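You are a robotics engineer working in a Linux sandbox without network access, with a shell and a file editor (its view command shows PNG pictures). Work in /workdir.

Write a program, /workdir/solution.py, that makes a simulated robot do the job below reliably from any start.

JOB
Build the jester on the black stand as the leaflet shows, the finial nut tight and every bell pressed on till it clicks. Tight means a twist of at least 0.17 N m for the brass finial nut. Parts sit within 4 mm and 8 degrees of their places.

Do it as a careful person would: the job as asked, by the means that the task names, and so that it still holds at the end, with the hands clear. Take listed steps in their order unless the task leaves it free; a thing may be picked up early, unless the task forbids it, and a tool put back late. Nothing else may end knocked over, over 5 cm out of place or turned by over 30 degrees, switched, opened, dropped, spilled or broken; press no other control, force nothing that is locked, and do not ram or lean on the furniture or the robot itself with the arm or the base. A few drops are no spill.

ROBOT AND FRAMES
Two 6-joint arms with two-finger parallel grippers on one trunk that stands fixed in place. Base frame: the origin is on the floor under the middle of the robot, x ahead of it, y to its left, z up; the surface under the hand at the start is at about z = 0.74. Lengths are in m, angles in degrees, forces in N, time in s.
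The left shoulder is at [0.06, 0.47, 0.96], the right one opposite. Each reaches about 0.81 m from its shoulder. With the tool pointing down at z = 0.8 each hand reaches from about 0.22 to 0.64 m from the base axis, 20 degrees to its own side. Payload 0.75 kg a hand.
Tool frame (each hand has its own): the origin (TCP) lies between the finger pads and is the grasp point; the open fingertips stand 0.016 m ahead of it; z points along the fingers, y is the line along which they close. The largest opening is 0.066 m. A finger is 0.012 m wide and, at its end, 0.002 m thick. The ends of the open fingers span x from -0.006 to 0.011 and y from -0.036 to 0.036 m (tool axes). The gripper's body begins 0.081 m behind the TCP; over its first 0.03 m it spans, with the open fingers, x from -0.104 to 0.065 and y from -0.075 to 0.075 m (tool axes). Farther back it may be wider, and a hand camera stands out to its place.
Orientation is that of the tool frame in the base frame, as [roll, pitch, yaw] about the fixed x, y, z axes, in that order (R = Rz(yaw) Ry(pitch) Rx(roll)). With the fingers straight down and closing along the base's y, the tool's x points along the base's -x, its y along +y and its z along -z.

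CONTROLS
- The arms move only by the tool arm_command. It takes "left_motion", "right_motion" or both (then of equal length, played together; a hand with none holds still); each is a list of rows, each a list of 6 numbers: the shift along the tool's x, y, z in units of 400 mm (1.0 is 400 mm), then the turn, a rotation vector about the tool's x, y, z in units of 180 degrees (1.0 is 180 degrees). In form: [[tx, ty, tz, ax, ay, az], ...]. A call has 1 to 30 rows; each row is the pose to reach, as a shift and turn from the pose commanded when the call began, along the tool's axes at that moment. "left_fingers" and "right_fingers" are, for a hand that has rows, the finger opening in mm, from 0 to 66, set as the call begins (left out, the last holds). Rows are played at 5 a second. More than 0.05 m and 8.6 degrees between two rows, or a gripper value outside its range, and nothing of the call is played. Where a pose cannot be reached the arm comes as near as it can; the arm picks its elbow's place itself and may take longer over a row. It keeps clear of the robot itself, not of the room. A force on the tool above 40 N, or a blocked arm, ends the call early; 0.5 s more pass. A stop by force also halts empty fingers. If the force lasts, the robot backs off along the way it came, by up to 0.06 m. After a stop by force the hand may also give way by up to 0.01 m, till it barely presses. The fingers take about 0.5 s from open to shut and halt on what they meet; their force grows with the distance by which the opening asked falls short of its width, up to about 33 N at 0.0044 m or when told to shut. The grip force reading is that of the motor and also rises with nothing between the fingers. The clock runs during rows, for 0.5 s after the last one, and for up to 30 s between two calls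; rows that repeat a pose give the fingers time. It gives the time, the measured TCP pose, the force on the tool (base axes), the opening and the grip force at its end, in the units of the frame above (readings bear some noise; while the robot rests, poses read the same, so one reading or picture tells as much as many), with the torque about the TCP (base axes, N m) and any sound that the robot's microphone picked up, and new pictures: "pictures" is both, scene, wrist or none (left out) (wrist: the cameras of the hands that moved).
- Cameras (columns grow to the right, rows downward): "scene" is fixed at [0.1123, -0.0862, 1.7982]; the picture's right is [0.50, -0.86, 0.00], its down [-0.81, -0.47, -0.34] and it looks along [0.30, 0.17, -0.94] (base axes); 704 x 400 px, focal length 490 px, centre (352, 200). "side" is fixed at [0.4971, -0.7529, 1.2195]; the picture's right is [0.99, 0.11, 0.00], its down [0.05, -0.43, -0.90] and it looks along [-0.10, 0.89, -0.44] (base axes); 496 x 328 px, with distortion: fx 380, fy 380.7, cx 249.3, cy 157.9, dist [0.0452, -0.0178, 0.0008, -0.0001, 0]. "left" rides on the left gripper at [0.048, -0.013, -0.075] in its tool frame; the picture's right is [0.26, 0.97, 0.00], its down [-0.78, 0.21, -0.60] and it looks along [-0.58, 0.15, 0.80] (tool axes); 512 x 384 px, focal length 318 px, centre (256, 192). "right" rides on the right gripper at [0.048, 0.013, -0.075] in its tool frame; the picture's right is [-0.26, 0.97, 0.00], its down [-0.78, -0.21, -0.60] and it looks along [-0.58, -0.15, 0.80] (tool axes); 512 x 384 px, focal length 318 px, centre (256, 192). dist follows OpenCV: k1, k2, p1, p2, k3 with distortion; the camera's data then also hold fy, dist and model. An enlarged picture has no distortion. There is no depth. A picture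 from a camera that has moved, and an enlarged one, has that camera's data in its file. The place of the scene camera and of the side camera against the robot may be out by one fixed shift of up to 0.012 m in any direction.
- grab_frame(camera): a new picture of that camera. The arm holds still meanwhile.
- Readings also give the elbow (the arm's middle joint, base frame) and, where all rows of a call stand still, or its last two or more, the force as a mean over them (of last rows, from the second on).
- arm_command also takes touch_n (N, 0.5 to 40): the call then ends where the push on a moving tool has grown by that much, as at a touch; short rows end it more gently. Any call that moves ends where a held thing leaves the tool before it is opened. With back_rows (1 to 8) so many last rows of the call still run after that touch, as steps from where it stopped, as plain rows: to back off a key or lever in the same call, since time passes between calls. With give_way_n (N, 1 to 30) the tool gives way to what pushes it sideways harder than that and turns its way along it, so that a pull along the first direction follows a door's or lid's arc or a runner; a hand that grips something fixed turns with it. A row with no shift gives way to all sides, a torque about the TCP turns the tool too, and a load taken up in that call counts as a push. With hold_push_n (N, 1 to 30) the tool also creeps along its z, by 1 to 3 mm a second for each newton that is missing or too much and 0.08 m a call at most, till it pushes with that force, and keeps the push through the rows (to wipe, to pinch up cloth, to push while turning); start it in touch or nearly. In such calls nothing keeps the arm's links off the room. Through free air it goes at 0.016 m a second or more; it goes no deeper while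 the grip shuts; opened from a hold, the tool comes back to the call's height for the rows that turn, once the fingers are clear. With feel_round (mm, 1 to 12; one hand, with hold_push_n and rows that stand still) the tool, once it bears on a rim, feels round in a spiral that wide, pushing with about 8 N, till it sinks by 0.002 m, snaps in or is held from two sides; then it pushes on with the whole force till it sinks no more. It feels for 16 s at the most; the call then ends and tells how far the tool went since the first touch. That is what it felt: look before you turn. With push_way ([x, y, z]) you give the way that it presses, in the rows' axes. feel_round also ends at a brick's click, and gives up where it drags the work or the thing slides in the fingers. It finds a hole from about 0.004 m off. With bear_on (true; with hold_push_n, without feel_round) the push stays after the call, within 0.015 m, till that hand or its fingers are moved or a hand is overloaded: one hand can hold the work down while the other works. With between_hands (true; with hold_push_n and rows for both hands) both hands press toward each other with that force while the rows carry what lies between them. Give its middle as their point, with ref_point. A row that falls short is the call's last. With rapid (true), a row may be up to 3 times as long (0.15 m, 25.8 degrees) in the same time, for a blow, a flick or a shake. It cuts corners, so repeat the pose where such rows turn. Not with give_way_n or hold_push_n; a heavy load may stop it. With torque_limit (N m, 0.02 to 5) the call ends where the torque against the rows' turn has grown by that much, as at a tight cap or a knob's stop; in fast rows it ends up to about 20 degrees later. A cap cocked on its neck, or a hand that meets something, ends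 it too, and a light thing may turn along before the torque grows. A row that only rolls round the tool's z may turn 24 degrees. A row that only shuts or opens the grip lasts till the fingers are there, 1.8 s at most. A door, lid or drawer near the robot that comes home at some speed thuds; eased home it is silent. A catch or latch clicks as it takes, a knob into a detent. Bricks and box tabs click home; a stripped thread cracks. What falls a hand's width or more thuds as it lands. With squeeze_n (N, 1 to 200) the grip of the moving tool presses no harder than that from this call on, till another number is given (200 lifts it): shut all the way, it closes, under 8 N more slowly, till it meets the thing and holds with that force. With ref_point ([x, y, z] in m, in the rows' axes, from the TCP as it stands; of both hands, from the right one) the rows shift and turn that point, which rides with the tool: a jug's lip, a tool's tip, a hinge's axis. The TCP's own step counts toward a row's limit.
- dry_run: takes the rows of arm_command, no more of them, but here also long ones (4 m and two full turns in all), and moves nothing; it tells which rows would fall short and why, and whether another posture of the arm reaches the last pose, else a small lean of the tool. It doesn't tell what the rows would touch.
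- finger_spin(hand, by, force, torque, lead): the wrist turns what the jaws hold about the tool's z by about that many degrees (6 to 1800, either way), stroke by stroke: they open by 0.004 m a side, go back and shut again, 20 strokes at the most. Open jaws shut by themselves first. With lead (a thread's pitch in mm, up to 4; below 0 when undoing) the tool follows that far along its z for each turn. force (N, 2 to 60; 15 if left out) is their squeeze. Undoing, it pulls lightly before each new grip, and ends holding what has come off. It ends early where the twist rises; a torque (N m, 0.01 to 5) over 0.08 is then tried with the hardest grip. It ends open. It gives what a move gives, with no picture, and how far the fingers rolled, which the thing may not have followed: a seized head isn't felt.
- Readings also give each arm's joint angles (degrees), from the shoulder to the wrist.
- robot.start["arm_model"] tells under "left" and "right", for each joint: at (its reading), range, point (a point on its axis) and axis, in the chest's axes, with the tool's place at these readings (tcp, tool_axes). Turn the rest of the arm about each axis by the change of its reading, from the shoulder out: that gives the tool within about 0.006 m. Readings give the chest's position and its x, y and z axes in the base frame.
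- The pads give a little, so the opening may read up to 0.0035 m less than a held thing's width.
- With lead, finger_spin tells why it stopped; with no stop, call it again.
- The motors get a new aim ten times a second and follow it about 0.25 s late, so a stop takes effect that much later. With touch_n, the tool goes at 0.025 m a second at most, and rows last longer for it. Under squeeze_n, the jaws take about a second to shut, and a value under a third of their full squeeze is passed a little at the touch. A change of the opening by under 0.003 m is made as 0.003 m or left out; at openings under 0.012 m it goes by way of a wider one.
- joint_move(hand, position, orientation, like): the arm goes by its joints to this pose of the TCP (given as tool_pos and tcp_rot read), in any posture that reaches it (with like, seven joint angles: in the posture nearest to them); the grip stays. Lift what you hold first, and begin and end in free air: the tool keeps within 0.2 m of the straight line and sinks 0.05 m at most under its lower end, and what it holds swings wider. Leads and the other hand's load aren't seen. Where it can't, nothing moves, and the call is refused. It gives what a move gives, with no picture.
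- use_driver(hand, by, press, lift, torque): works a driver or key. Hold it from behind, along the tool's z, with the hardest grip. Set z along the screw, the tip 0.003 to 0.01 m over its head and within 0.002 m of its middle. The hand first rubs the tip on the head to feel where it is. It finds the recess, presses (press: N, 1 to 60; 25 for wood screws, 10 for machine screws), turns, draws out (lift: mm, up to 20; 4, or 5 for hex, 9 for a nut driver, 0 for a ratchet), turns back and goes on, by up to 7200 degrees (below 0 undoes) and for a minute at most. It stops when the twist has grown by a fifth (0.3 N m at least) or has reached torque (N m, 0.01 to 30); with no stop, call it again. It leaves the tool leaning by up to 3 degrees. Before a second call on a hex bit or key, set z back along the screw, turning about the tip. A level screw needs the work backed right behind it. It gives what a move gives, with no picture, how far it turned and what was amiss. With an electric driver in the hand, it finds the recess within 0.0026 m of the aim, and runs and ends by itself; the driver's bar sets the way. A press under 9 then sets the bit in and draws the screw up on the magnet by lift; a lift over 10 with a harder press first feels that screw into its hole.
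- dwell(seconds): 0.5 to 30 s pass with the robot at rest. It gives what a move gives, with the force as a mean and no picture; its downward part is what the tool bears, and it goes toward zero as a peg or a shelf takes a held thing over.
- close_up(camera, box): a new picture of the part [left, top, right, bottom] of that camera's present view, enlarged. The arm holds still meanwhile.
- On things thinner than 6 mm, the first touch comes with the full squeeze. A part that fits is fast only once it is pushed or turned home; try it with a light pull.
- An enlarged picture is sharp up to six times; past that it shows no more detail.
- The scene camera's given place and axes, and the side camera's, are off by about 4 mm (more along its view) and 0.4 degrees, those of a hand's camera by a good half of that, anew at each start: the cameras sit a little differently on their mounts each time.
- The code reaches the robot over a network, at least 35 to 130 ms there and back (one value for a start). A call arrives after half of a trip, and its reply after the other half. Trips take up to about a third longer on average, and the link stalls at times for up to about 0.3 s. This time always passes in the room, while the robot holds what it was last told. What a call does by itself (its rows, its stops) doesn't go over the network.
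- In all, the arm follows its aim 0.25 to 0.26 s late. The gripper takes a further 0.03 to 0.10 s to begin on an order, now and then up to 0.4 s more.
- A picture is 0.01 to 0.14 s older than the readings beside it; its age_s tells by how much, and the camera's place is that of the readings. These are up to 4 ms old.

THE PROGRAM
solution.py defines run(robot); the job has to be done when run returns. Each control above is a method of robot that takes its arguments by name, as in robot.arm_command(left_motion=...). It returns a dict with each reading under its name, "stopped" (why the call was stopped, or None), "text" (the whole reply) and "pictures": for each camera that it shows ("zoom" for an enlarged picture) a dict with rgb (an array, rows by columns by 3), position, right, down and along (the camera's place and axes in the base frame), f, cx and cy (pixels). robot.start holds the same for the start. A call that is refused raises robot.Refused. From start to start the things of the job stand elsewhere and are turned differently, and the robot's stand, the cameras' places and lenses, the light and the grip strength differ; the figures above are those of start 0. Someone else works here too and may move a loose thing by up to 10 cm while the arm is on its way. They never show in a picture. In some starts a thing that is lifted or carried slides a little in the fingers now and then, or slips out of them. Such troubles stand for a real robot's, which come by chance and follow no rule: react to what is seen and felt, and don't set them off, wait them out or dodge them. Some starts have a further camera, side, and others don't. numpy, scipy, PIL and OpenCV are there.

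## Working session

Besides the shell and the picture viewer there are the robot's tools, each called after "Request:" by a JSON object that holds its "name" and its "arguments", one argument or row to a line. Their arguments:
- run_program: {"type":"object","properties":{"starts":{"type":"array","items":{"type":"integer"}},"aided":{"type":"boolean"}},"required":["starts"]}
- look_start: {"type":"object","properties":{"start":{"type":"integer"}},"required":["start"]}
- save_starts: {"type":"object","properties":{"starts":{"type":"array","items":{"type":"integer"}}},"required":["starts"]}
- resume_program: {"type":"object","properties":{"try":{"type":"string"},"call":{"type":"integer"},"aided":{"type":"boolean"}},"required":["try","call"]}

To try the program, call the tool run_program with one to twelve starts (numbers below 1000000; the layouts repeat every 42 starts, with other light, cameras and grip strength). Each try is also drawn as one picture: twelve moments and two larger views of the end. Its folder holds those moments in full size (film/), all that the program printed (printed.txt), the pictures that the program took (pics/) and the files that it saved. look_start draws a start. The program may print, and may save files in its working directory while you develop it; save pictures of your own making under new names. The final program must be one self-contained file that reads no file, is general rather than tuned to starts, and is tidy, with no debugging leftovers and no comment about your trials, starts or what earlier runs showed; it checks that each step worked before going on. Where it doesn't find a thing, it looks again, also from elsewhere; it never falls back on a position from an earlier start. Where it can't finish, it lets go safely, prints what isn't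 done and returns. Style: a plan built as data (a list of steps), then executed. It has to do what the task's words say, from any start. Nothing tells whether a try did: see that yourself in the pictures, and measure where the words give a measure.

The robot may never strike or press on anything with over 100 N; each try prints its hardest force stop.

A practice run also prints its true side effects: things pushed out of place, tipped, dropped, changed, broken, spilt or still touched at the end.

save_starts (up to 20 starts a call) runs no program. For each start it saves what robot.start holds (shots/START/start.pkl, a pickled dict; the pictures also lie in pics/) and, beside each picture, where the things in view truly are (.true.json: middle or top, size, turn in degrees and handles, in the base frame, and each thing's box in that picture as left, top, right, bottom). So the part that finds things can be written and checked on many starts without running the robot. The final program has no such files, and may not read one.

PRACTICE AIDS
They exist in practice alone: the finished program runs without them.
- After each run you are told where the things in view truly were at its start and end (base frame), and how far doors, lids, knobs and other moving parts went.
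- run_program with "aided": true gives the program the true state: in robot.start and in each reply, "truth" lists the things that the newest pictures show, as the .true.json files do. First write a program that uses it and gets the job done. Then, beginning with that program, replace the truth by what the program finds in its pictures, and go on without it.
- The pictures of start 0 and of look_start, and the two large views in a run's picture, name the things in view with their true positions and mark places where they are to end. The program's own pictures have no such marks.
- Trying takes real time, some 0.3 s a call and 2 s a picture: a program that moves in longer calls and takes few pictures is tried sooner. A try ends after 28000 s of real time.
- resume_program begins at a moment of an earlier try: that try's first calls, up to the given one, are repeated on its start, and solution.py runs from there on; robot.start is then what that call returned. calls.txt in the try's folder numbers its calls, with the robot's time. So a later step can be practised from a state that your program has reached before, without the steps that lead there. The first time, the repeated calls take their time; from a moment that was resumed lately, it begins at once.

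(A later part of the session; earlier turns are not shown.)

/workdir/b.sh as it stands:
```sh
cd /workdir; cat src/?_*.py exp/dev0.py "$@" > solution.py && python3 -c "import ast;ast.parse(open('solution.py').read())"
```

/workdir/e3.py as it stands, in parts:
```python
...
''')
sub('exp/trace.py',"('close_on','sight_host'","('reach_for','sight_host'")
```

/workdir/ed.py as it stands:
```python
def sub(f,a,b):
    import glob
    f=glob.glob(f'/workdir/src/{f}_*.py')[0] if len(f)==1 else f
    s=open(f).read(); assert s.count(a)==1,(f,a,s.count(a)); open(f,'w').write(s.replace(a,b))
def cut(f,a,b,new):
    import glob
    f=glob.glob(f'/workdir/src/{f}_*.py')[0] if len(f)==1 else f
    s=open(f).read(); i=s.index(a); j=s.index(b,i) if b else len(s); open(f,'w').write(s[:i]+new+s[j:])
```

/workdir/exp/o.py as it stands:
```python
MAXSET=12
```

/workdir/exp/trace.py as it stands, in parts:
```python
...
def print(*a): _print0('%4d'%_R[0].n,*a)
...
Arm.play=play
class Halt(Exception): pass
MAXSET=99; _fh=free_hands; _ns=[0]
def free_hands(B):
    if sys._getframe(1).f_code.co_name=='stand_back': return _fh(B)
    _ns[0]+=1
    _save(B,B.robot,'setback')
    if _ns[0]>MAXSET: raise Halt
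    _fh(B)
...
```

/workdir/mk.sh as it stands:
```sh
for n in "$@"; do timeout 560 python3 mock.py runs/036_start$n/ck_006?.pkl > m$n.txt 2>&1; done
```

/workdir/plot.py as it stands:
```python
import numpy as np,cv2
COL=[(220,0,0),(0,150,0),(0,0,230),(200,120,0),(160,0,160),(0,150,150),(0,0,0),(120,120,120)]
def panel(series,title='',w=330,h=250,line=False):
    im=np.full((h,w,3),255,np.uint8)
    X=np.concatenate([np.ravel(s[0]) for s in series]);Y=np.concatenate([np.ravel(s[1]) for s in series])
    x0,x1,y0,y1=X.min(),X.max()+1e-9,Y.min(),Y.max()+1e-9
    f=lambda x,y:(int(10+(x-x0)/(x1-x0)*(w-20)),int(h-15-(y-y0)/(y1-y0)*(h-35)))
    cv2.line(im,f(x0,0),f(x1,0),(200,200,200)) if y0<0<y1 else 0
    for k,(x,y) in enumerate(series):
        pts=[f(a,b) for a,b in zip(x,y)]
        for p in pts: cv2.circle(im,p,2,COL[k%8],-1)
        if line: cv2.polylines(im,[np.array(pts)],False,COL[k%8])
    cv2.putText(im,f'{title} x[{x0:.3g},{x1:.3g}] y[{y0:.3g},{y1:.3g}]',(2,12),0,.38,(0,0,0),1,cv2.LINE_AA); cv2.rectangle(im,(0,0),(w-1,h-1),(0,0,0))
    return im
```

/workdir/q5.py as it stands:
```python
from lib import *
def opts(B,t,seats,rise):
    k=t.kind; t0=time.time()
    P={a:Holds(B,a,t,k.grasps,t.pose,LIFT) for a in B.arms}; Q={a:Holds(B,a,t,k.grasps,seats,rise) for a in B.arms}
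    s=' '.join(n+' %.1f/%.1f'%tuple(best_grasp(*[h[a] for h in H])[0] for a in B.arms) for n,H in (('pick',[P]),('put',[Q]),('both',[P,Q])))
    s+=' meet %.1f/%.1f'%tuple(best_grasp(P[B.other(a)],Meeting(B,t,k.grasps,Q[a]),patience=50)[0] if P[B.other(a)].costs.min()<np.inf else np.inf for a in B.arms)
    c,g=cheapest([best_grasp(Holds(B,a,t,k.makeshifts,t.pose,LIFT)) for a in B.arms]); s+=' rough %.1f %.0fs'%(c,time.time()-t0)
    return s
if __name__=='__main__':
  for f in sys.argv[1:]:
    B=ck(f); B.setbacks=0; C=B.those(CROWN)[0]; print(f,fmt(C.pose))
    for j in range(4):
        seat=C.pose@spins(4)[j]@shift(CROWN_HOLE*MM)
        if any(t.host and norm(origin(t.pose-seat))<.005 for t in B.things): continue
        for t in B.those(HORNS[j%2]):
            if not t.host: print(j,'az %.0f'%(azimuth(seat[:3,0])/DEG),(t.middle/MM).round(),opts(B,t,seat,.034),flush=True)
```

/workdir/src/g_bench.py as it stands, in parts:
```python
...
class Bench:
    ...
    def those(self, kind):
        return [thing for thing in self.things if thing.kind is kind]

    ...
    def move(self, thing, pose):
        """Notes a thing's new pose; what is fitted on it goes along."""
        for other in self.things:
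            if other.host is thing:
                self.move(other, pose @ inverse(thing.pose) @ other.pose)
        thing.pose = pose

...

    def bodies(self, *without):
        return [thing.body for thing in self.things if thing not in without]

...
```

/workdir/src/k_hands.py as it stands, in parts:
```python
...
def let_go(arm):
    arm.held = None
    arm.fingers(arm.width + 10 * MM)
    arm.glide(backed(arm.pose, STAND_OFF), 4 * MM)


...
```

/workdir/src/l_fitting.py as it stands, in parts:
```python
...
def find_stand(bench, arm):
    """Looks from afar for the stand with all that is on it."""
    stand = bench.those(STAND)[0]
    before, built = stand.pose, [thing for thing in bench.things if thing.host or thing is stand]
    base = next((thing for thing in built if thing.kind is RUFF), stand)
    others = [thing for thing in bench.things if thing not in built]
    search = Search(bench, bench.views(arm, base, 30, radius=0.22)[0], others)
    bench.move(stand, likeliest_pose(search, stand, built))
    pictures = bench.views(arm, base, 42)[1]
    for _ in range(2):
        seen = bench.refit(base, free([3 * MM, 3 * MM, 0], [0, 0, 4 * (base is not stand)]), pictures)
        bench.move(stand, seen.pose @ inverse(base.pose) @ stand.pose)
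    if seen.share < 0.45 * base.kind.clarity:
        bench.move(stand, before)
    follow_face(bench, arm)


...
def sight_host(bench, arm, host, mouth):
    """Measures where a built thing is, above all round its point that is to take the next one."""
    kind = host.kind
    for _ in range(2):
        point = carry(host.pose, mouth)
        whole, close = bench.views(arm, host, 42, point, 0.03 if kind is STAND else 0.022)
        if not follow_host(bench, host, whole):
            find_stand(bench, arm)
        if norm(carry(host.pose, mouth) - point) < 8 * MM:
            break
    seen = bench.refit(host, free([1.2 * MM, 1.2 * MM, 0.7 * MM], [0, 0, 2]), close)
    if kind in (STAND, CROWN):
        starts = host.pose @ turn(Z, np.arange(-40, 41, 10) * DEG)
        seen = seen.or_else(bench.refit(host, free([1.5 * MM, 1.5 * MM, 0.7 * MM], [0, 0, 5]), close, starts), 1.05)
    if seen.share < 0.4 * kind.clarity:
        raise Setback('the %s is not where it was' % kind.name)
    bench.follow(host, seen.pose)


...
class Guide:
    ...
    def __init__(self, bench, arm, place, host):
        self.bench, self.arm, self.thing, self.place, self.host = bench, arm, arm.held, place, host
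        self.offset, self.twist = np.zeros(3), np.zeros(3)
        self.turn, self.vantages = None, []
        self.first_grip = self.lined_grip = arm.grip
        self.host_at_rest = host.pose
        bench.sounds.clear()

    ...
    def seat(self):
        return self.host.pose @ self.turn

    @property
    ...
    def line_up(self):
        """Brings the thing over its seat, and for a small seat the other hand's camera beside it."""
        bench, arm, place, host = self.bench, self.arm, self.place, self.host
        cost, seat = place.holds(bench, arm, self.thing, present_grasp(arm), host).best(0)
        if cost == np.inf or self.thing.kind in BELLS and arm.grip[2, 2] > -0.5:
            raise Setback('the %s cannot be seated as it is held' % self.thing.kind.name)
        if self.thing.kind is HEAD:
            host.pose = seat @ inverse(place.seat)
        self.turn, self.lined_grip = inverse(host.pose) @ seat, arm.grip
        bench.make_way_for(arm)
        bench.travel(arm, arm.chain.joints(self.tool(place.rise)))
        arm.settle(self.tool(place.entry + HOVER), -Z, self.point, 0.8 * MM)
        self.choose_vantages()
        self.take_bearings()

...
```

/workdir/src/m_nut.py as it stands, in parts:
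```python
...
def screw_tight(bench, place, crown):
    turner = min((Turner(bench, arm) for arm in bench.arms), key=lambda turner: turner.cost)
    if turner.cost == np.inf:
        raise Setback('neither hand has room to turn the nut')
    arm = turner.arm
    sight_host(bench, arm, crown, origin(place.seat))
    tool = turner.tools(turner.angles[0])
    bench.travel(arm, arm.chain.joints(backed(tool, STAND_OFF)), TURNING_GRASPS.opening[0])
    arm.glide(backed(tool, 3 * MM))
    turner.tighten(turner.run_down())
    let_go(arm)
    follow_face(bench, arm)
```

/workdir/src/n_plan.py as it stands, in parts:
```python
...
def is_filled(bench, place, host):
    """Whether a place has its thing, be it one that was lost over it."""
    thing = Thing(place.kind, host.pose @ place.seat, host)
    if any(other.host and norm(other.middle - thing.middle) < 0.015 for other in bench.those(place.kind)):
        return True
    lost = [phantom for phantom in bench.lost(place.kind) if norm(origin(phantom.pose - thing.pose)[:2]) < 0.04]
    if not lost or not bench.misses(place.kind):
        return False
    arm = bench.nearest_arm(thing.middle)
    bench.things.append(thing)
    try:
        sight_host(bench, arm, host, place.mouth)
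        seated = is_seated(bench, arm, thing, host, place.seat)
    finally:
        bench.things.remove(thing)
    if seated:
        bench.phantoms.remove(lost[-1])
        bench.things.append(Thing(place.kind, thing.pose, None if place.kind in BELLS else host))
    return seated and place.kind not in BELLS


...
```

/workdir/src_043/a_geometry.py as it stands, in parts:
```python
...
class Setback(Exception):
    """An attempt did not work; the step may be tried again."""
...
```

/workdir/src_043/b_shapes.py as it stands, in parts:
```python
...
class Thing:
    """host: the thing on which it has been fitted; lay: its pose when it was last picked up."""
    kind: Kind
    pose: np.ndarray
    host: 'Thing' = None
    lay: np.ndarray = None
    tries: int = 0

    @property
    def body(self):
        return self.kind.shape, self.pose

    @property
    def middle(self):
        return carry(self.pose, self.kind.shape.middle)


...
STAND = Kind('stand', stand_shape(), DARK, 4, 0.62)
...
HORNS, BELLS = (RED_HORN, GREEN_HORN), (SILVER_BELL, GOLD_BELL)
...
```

```bash
cd /workdir && cat src/i_handling.py
```

```text
# ---------------------------------------------------------------- choosing grasps

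LIFT = 0.03
STAND_OFF = 0.045
LEAST_ROOM = 0.6 * MM
DETOUR = 5.


def backed(pose, distance):
    return pose @ shift(-np.multiply.outer(distance, Z))


def spins(count):
    return turn(Z, np.arange(count) * 2 * np.pi / count)


def present_grasp(arm):
    width = np.array([arm.width + 2 * MM])
    return Grasps(inverse(arm.grip)[None], width, np.minimum(width + 7 * MM, FULLY_OPEN), np.zeros(1))


def rough_strain(arm, tools, grace=0.):
    """The strain of a stack of tool poses, quickly reckoned; infinite where the palm would be in the table."""
    strains = np.full(tools.shape[:-2], np.inf)
    lowest = (tools[..., 2, :3] @ PALM.quads[:, 0].T).min(-1) + tools[..., 2, 3]
    wrists = origin(tools) - arm.chain.hand * tools[..., :3, 2] - arm.chain.shoulder
    possible = (lowest > TABLE_Z + 6 * MM) & (norm(wrists, axis=-1) < arm.chain.upper + arm.chain.fore + 0.03)
    if possible.any():
        strains[possible] = strain(arm.chain.joints(tools[possible], rounds=1), grace)
    return strains


class Holds:
    """How well an arm can hold a thing by each of some grasps, at any of some poses and lifted from there.
    The fingers had better close along the slant of a push: across it, the thing pivots between them."""

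    def __init__(self, bench, arm, thing, grasps, poses, rise, slant=0 * Z):
        last_resort = grasps is thing.kind.makeshifts and bench.setbacks > 1
        self.arm, self.rise, self.room = arm, rise, Room(bench, arm, bench.bodies(thing), last_resort)
        self.grasps, self.poses = grasps, np.reshape(poses, (-1, 4, 4))
        tools = self.poses[:, None] @ grasps.frame
        self.grace = GRACE * (grasps is not thing.kind.grasps)
        self.strains = sum(rough_strain(arm, at, self.grace) / 2 for at in (tools, shift(rise * Z) @ tools))
        self.strains += bench.whims(len(grasps.cost)) + 50 * norm(np.cross(tools[..., :3, 1], slant), axis=-1) ** 2
        for side in FINGERS:
            n, k = np.nonzero(self.strains < np.inf)
            fingers = tools[n, k] @ shift(side * grasps.opening[k, None] / 2 * Y)
            touching = self.room.room_for(carry(fingers, thinned(FINGERS[side].points, 8 * MM))) < LEAST_ROOM
            self.strains[n[touching], k[touching]] = np.inf
        self.costs = self.strains.min(0)
        self.cramps = {}

    def cramp(self, tool, grasp):
        """The cost of the nearness of other things to the hand; infinite if it would touch them."""
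        lifts = shift(np.linspace(0, self.rise, int(self.rise / 0.015) + 2)[:, None] * Z) @ tool
        q = self.arm.chain.joints(np.r_[backed(tool, np.array([0, 0.01, 0.025, STAND_OFF])), lifts])
        room = self.room.clearance(q[:4], grasp.opening).min() if leeway(q).min() > -self.grace else 0
        if room > LEAST_ROOM:
            room = min(room, self.room.clearance(q[4:], grasp.width).min())
        return 0.2 + (3.5 * MM / room) ** 1.7 if room > LEAST_ROOM else np.inf

    def handiness(self, bench, thing, poses):
        """For each pose in which the thing might lie, about what it costs to bring it here from there."""
        totals = self.grasps.cost + self.costs
        some = np.argsort(totals)[:1500:1 + len(totals) // 1000]
        picks = Holds(bench, self.arm, thing, self.grasps[some], poses, LIFT)
        return np.minimum((picks.strains + totals[some]).min(1), 15 + 3 * bench.dice.random(len(poses)))

    def best(self, k):
        """The least cost of holding by one grasp, and the pose for it."""
        best = np.inf, None
        for n in np.argsort(self.strains[:, k]):
            if self.strains[n, k] + 0.2 >= best[0]:
                break
            tool = self.poses[n] @ self.grasps.frame[k]
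            key = tuple(np.round(tool.ravel(), 4))
            if key not in self.cramps:
                self.cramps[key] = self.cramp(tool, self.grasps[k])
            best = cheapest([best, (self.strains[n, k] + self.cramps[key], self.poses[n])])
        return best


def best_grasp(*holds, patience=300):
    """The cost of the grasp that suits all the holds best, and that grasp."""
    least = holds[0].grasps.cost + sum(hold.costs for hold in holds)
    best = np.inf, None
    for k in np.argsort(least)[:patience]:
        cost = least[k]
        if cost + 0.3 >= best[0]:
            break
        for hold in holds:
            cost = cost + hold.best(k)[0] - hold.costs[k] if cost < best[0] else np.inf
        best = cheapest([best, (cost, holds[0].grasps[k])])
    return best


def open_place(room, y):
    """A point over the bench, low and near the robot, with space for both hands round it."""
    places = lattice(np.arange(0.3, 0.46, 0.03), [y], MAT_Z + np.arange(0.1, 0.3, 0.02))
    return places[np.argmin(places @ [1.5, 0, 1] - 3 * np.minimum(room.tree.query(places)[0], 0.11))]


class Meeting:
    """How well a thing held by each of some grasps can be passed in the air to the hand that is to seat it."""

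    def __init__(self, bench, thing, grasps, puts):
        self.bench, self.thing, self.grasps, self.puts = bench, thing, grasps, puts
        self.taker, self.giver = puts.arm, bench.other(puts.arm)
        self.grace, self.margin = (GRACE, 3 * MM) if self.giver.held else (0, 6 * MM)
        places = [open_place(puts.room, y) for y in (-0.08, 0, 0.08)]
        turns = attitudes(thing.kind, 90) @ shift(-thing.kind.shape.middle)
        self.poses = (shift(places)[:, None] @ turns).reshape(-1, 4, 4)
        self.takes = []
        for k in np.argsort(puts.grasps.cost + puts.costs)[np.unique(np.geomspace(1, 600, 70).astype(int)) - 1]:
            take, cost = puts.grasps[k], puts.best(k)[0]
            if cost < np.inf:
                self.takes.append((cost + take.cost + rough_strain(self.taker, self.poses @ take.frame), take))
        self.costs = np.full(len(grasps.cost), min((costs.min() for costs, _ in self.takes), default=np.inf) + 2)

    def best(self, k):
        """The least cost for one grasp of the giver's, the thing's pose at the meeting, and the taker's grasp."""
        given = self.grasps.frame[k]
        hand, strains = cKDTree(carry(given, HAND)), rough_strain(self.giver, self.poses @ given, self.grace)
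        options = []
        for costs, take in self.takes:
            if norm(carry(given, FINGERTIP) - carry(take.frame, FINGERTIP)) > 9 * MM + self.margin:
                apart = hand.query(carry(take.frame, HAND), distance_upper_bound=0.02)[0].min()
                if apart > self.margin:
                    totals = costs + strains + 8 * MM / apart
                    options += [(totals[n], self.poses[n], take) for n in np.argsort(totals)[:4] if totals[n] < np.inf]
        for cost, pose, take in sorted(options, key=lambda option: option[0])[:12]:
            giving = self.giver.chain.joints(backed(pose @ given, np.array([0, STAND_OFF])))
            taking = self.taker.chain.joints(backed(pose @ take.frame, np.array([0, STAND_OFF])))
            others, offering = self.bench.bodies(self.thing), self.giver.bodies(giving[0])[2:]
            if (min(leeway(giving).min(), leeway(taking).min()) > -self.grace
                    and self.puts.room.room_for(carry(pose, self.thing.kind.shape.skin)) > 4 * self.margin
                    and Room(self.bench, self.giver, others).clearance(giving, 0.03).min() > 4 * self.margin
                    and Room(self.bench, self.taker, others + offering).clearance(taking, 0.03).min() > 4 * self.margin):
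                return cost, pose, take
        return np.inf, None, None


def steady_attitudes(arm):
    """Sets of attitudes in which the held thing may be let go: a horn lying flat, others ever less upright."""
    if arm.held.kind in HORNS:
        return [turn(X, np.array([90, -90]) * DEG)]
    tilts = range(0, 109, 18) if arm.held.kind.lean > 90 else [0]
    return [turn(unit(arm.grip[1, :3] * [1, 1, 0]), np.unique([-tilt, tilt]) * DEG) for tilt in tilts]


def resting_poses(bench, holder, arms):
    """Sets of poses for setting a held thing down where the mat is free and the arms reach it, the best first."""
    thing, shape = holder.held, holder.held.kind.shape
    spots = carry(bench.mat, lattice(np.arange(-0.15, 0.151, 0.015), np.arange(-0.39, 0.391, 0.015), [0]))
    taken = cKDTree(np.concatenate([carry(pose, other.skin)[:, :2] for other, pose in bench.bodies(thing)]))
    room = (taken.query(spots[:, :2])[0] - shape.radius) * bench.on_mat(spots, 0.025 + shape.radius / 2)
    costs = 0.05 / np.clip(room, 1e-6, 0.08) + sum((norm(spots - arm.chain.shoulder, axis=1) / 0.6) ** 6 for arm in arms)
    safe, as_held = steady_attitudes(holder) + [[frame(rotvec_of(thing.lay))]], [frame(rotvec_of(thing.pose))]
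    for lifts, families in [([0, 3], safe)] * 2 + [([0, 6, 15, 25], safe + [as_held])] * 3:
        spot = spots[costs.argmin()]
        costs[norm(spots - spot, axis=1) < 0.05] += 1
        for family, lift in itertools.product(families, lifts):
            turns = np.concatenate([spins(ROUND) @ attitude for attitude in family])
            low = swing(turns, shape.skin)[..., 2].min(-1) - lift * MM
            yield shift(spot - swing(turns, shape.middle) * [1, 1, 0] - low[:, None] * Z) @ turns
```

```bash
cd /workdir && cat > e50.py <<'EOF'
from ed import *
sub('b','''    """host: the thing on which it has been fitted; lay: its pose when it was last picked up."""
    kind: Kind
    pose: np.ndarray
    host: 'Thing' = None
''','''    """host: the thing on which it has been fitted; seat: its due pose on that; lay: its pose when last picked up."""
    kind: Kind
    pose: np.ndarray
    host: 'Thing' = None
    seat: np.ndarray = None
''')
sub('g','''    def bodies(self, *without):
''','''    def reseat(self):
        """Takes all built things to be just on their seats again, as single sightings may have led astray."""
        for thing in self.things:
            if thing.host:
                self.move(thing, thing.host.pose @ thing.seat)

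    def bodies(self, *without):
''')
sub('l','''    stand = bench.those(STAND)[0]
    before, built''','''    bench.reseat()
    stand = bench.those(STAND)[0]
    before, built''')
sub('l','''    if seen.share < 0.4 * kind.clarity:
        raise Setback('the %s is not where it was' % kind.name)
    bench.follow''','''    if seen.share < 0.4 * kind.clarity:
        bench.reseat()
        raise Setback('the %s is not where it was' % kind.name)
    bench.follow''')
sub('l','''        self.turn, self.vantages = None, []
''','''        self.vantages = []
''')
sub('l','return self.host.pose @ self.turn\n','return self.host.pose @ self.thing.seat\n')
sub('l','self.turn, self.lined_grip = inverse','self.thing.seat, self.lined_grip = inverse')
sub('n','thing = Thing(place.kind, host.pose @ place.seat, host)','thing = Thing(place.kind, host.pose @ place.seat, host, place.seat)')
sub('n','None if place.kind in BELLS else host))','None if place.kind in BELLS else host, place.seat))')
sub('m','''    let_go(arm)
    follow_face''','''    turner.nut.seat = place.seat
    let_go(arm)
    follow_face''')
sub('exp/trace.py','''class Halt(Exception): pass
''','''class Halt(Exception): pass
REALCAP=5400; _ps=persist
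def persist(*a,**k):
    if time.time()-_t0>REALCAP and a[1].__name__!='stand_back': print('REALCAP'); raise Halt
    return _ps(*a,**k)
''')
sub('exp/trace.py','if _ns[0]>MAXSET: raise Halt','if _ns[0]>MAXSET or time.time()-_t0>REALCAP: raise Halt')
EOF
python3 e50.py; grep -n "\.turn\b" src/l_*.py src/n_*.py exp/trace.py mock.py; cat mock.py; for d in runs/040_start*; do grep -h "END real" $d/log.txt; done
```

```text
mock.py:38:_t=Turner.turn
mock.py:43:Turner.turn=tt
from lib import *
import lib,traceback
G=lib.__dict__
class Mock:
    class Refused(Exception): pass
    def __init__(s,B): s.B=B; s.start=B.robot.start; s.n=0; s.w=.02
    def reply(s):
        s.n+=1; return {'stopped':None}
    def pic(s,camera,key,box=None):
        s.n+=1; a=s.B.arms[camera=='right']; d=dict(s.start['pictures'][camera]); T=a.chain.tool(a.q,true=False)@a.chain.mount
        d.update(right=T[:3,0],down=T[:3,1],along=T[:3,2],position=T[:3,3]); return {'pictures':{key:d}}
    def grab_frame(s,camera): return s.pic(camera,camera)
    def close_up(s,camera,box): return s.pic(camera,'zoom')
def play(s,aims,opening=None,**o):
    R=s.robot; R.n+=1; aims=s.paced([s.aim]+list(aims),.045,8*DEG); assert np.isfinite(aims).all(); s.aim=aims[-1]; s.q=s.aim-s.lag
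    if opening is not None: s.width=min(max(opening,R.w*(opening==0)),.066)
    if s.held: s.held.pose=s.pose@s.grip
    if sys._getframe(2).f_code.co_name=='press_bell' and sys._getframe(2).f_locals['force']>10: s.sounds.add('snap')
Arm.play=play; Arm.take_aim=lambda s:s.robot.reply()
G['fit']=lambda sh,p,*a,**k: Fit(p,np.eye(6),.7,.1)
G['best_fit']=lambda k,ps,*a: Fit(ps[0],np.eye(6),.7,.1)
G['look_alikes']=lambda k,p,*a:[p]
G['locate_on_grid']=lambda *a:None
G['slit_poses']=lambda a,p:[a.pose@a.grip]
def wrap(n,f):
    o=G[n]
    def g(*a,**k): f(*a); return o(*a,**k)
    G[n]=g
def co(B,a,t,g,*x): B.robot.w=g.width-.002; T=t.pose@g.frame; print('\n ',a.side[0],t.kind.name,'lean %.0f'%(np.arccos(-T[2,2])/DEG),end='',flush=True)
wrap('close_on',co); wrap('set_down',lambda *a:print(' SET DOWN',end='')); wrap('hand_over',lambda *a:print(" PASS",end=""))
_tb=Guide.take_bearings
def tb(s):
    _tb(s)
    if s.height>.01:
        m=carry(s.host.pose,s.place.mouth); v=m-origin(s.arm.pose@s.arm.chain.lens); print(' put lean %.0f cross %.2f leeway %.0f'%(np.arccos(-s.arm.pose[2,2])/DEG,norm(np.cross(s.arm.pose[:3,1],swing(s.host.pose,s.place.slant))),leeway(s.arm.q)/DEG),end='')
        for q in s.vantages: w=m-origin(s.bench.other(s.arm).chain.predict(q)[0]); print(' witness az %.0f el %.0f d %.2f'%(wrapped(azimuth(v)-azimuth(w))/DEG,np.arcsin(-unit(w)[2])/DEG,norm(w)),end='')
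Guide.take_bearings=tb
_t=Turner.turn
def tt(s,a,p):
    r=_t(s,a,p)
    if np.size(a)>1: s.nut.pose=shift(-LEAD*np.ptp(a)*Z)@s.nut.pose
    return .3*(p>5)
Turner.turn=tt
def lk(s): return s.nut.pose[2,3]-s.crown.pose[2,3]-.022,0
Turner.look=lk
def fs(B,p): G['follow_face'](B,p) if 0 else None
G['survey']=G['measure_stand']=lambda B:None
import q5,q6
for k in ('Holds','Meeting','best_grasp'): setattr(q5,k,G[k])
_sd=G['set_down']
def sd(B,a,*x):
    t=a.held; _sd(B,a,*x); print(' at',(t.middle/MM).round(),q5.opts(B,t,x[0].poses,x[0].rise) if x and x[0] and t.kind in HORNS else '',end='')
G['set_down']=sd
_ri=Setback.__init__
def si(s,*a):
    _ri(s,*a); print('\n    [',' < '.join(f'{f.name}:{f.lineno}' for f in traceback.extract_stack()[-2:-8:-1] if f.name!='g'),']',end='')
Setback.__init__=si
def go(B):
    R=Mock(B); B.robot=R; B.dice=np.random.default_rng(0); B.setbacks=0
    B.sounds=set()
    for a in B.arms: a.robot=R; a.sounds=B.sounds
    if os.environ.get('TIP'):
        for t in B.things:
            if t.kind in BELLS: t.pose=shift(np.r_[t.middle[:2],MAT_Z+.0095])@turn(Z,B.dice.random()*6.28)@turn(X,float(os.environ['TIP'])*DEG)@shift(-t.kind.shape.middle)
    G['Bench']=type('B',(),{'__new__':lambda c,r:B,'park':Bench.park}); t0=time.time(); G['run'](R); print('\ncalls',R.n,'%.0fs'%(time.time()-t0)); G['Bench']=Bench
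if __name__=='__main__':
    for f in sys.argv[1:]: print('=====',f); go(ck(f))
1837 END real 3447 cpu 292
1637 END real 3159 cpu 244
1723 END real 3409 cpu 251
1931 END real 3624 cpu 303
3158 END real 5737 cpu 374
3439 END real 5562 cpu 347
2224 END real 3948 cpu 353
3132 END real 5750 cpu 467
1368 END real 2086 cpu 256
1763 END real 3242 cpu 259
2261 END real 4277 cpu 320
1569 END real 3131 cpu 199
```

```bash
cd /workdir && cat lib.py | head -30; sh b.sh exp/trace.py exp/o.py; (sh mk.sh 0 &  sh mk.sh 5; wait); tail -n 45 m0.txt | cut -c1-200; tail -n 4 m5.txt | cut -c1-200
```

```text
import glob,pickle,sys,time,os
for _f in sorted(glob.glob('/workdir/src/?_*.py')): exec(compile(open(_f).read(),_f,'exec'))
from mont import mont
from plot import panel
from PIL import Image
np.set_printoptions(linewidth=200,suppress=True,precision=2)
def load(f): return pickle.load(open(f,'rb'))
def readpose(r,h): return frame(Rotation.from_euler('xyz',r[h+'_tcp_rot'],degrees=True).as_rotvec(),r[h+'_tool_pos'])
def overlay(pic,bodies,others=(),scale=1,gain=1.):
    im=np.clip(pic.rgb*gain,0,255).astype(np.uint8).copy()
    if scale!=1: im=cv2.resize(im,None,fx=scale,fy=scale,interpolation=cv2.INTER_CUBIC)
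    for i,(sh,po) in enumerate(bodies):
        e=Edges(pic,sh,po,list(others)+[b for j,b in enumerate(bodies) if j!=i],1.2*MM)
        b,m=e.pulls(np.zeros(len(e.uv)),0.25*MM)
        for (u,v),w in zip(e.uv,b):
            cv2.circle(im,(int(((u+.5)*scale-.5)*16),int(((v+.5)*scale-.5)*16)),14,(0,255,0) if w>.3 else (255,0,255),-1,cv2.LINE_AA,4)
    return im
def fmt(T): return np.r_[origin(T)/MM,Rotation.from_matrix(T[:3,:3]).as_euler('xyz',degrees=True)]
def sub(f,a,b):
    s=open(f).read(); assert a in s,(f,a); open(f,'w').write(s.replace(a,b))
class Dummy: pass
def ck(f):
    robot=Dummy()
    class U(pickle.Unpickler):
        def persistent_load(s,k): return robot if k=='robot' else globals()[k]
    obj,robot.start,robot.n=U(open(glob.glob(f)[0],'rb')).load(); return obj
def survey_data(n):
    B,out,ds=ck(f'/workdir/runs/017_start{n}/ck_*'); pics=[]
    for side,q,q2,d in out:
        a=B.arms[side=='right']; a.q=q; B.other(a).q=q2
===== runs/036_start0/ck_0061.pkl
Done: clear the space round the stand

  l ruff lean 30 put lean 30 cross 0.00 leeway 25Done: put the ruff on the post

  l silver bell lean 43 put lean 45 cross 0.00 leeway 23 witness az -108 el 24 d 0.21
  l silver bell lean 7 put lean 8 cross 0.08 leeway 16 witness az 51 el 31 d 0.27
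  l silver bell lean 11 put lean 8 cross 0.08 leeway 34 witness az -87 el 24 d 0.21
  l silver bell lean 10 put lean 15 cross 0.08 leeway 28 witness az -121 el 34 d 0.21Done: press the silver bells on the ruff

  l frill lean 23 put lean 23 cross 0.00 leeway 37Done: put the frill on the post

  l head lean 8 put lean 8 cross 0.00 leeway 35Done: put the head on the post

  l crown lean 7 put lean 8 cross 0.00 leeway 35Done: put the crown on the post

  l nut lean 1 put lean 0 cross 0.00 leeway 28 witness az -105 el 22 d 0.21Done: set the nut on the thread
The nut is tight with 0.30 N m
Done: screw the nut tight

  r green horn lean 54 put lean 55 cross 0.00 leeway 16 witness az 104 el 44 d 0.16 witness az 171 el 40 d 0.16
  r red horn lean 14 SET DOWN at [ 356. -126.  756.] pick 1.1/0.8 put 1.0/6.2 both 2.1/7.2 meet 3.1/inf rough 1.2 4s
  l red horn lean 34 put lean 25 cross 0.00 leeway 30 witness az -97 el 22 d 0.27 witness az -170 el 44 d 0.27
  r red horn lean 8 PASS
  l red horn lean 30 put lean 16 cross 0.00 leeway 40 witness az -95 el 24 d 0.27 witness az -162 el 32 d 0.21
  r green horn lean 11 put lean 75 cross 0.00 leeway 11 witness az 92 el 35 d 0.21 witness az 32 el 40 d 0.27Done: stand the horns in the crown

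  l gold bell lean 28 put lean 30 cross 0.22 leeway 25 witness az -74 el 16 d 0.21
  r gold bell lean 6 SET DOWN at [343.  69. 760.] 
  l gold bell lean 5 put lean 15 cross 0.00 leeway 40 witness az -90 el 22 d 0.21
  r gold bell lean 6 SET DOWN at [343.  69. 759.] 
  l gold bell lean 8 put lean 8 cross 0.00 leeway 37 witness az -101 el 24 d 0.21
  l gold bell lean 7 put lean 8 cross 0.00 leeway 35 witness az 38 el 31 d 0.27Done: press the gold bells on the horns

calls 1220 92s
  l gold bell lean 7 put lean 8 cross 0.00 leeway 36 witness az -99 el 14 d 0.21
  l gold bell lean 7 put lean 8 cross 0.00 leeway 36 witness az -123 el 22 d 0.21Done: press the gold bells on the horns

calls 1266 112s
```

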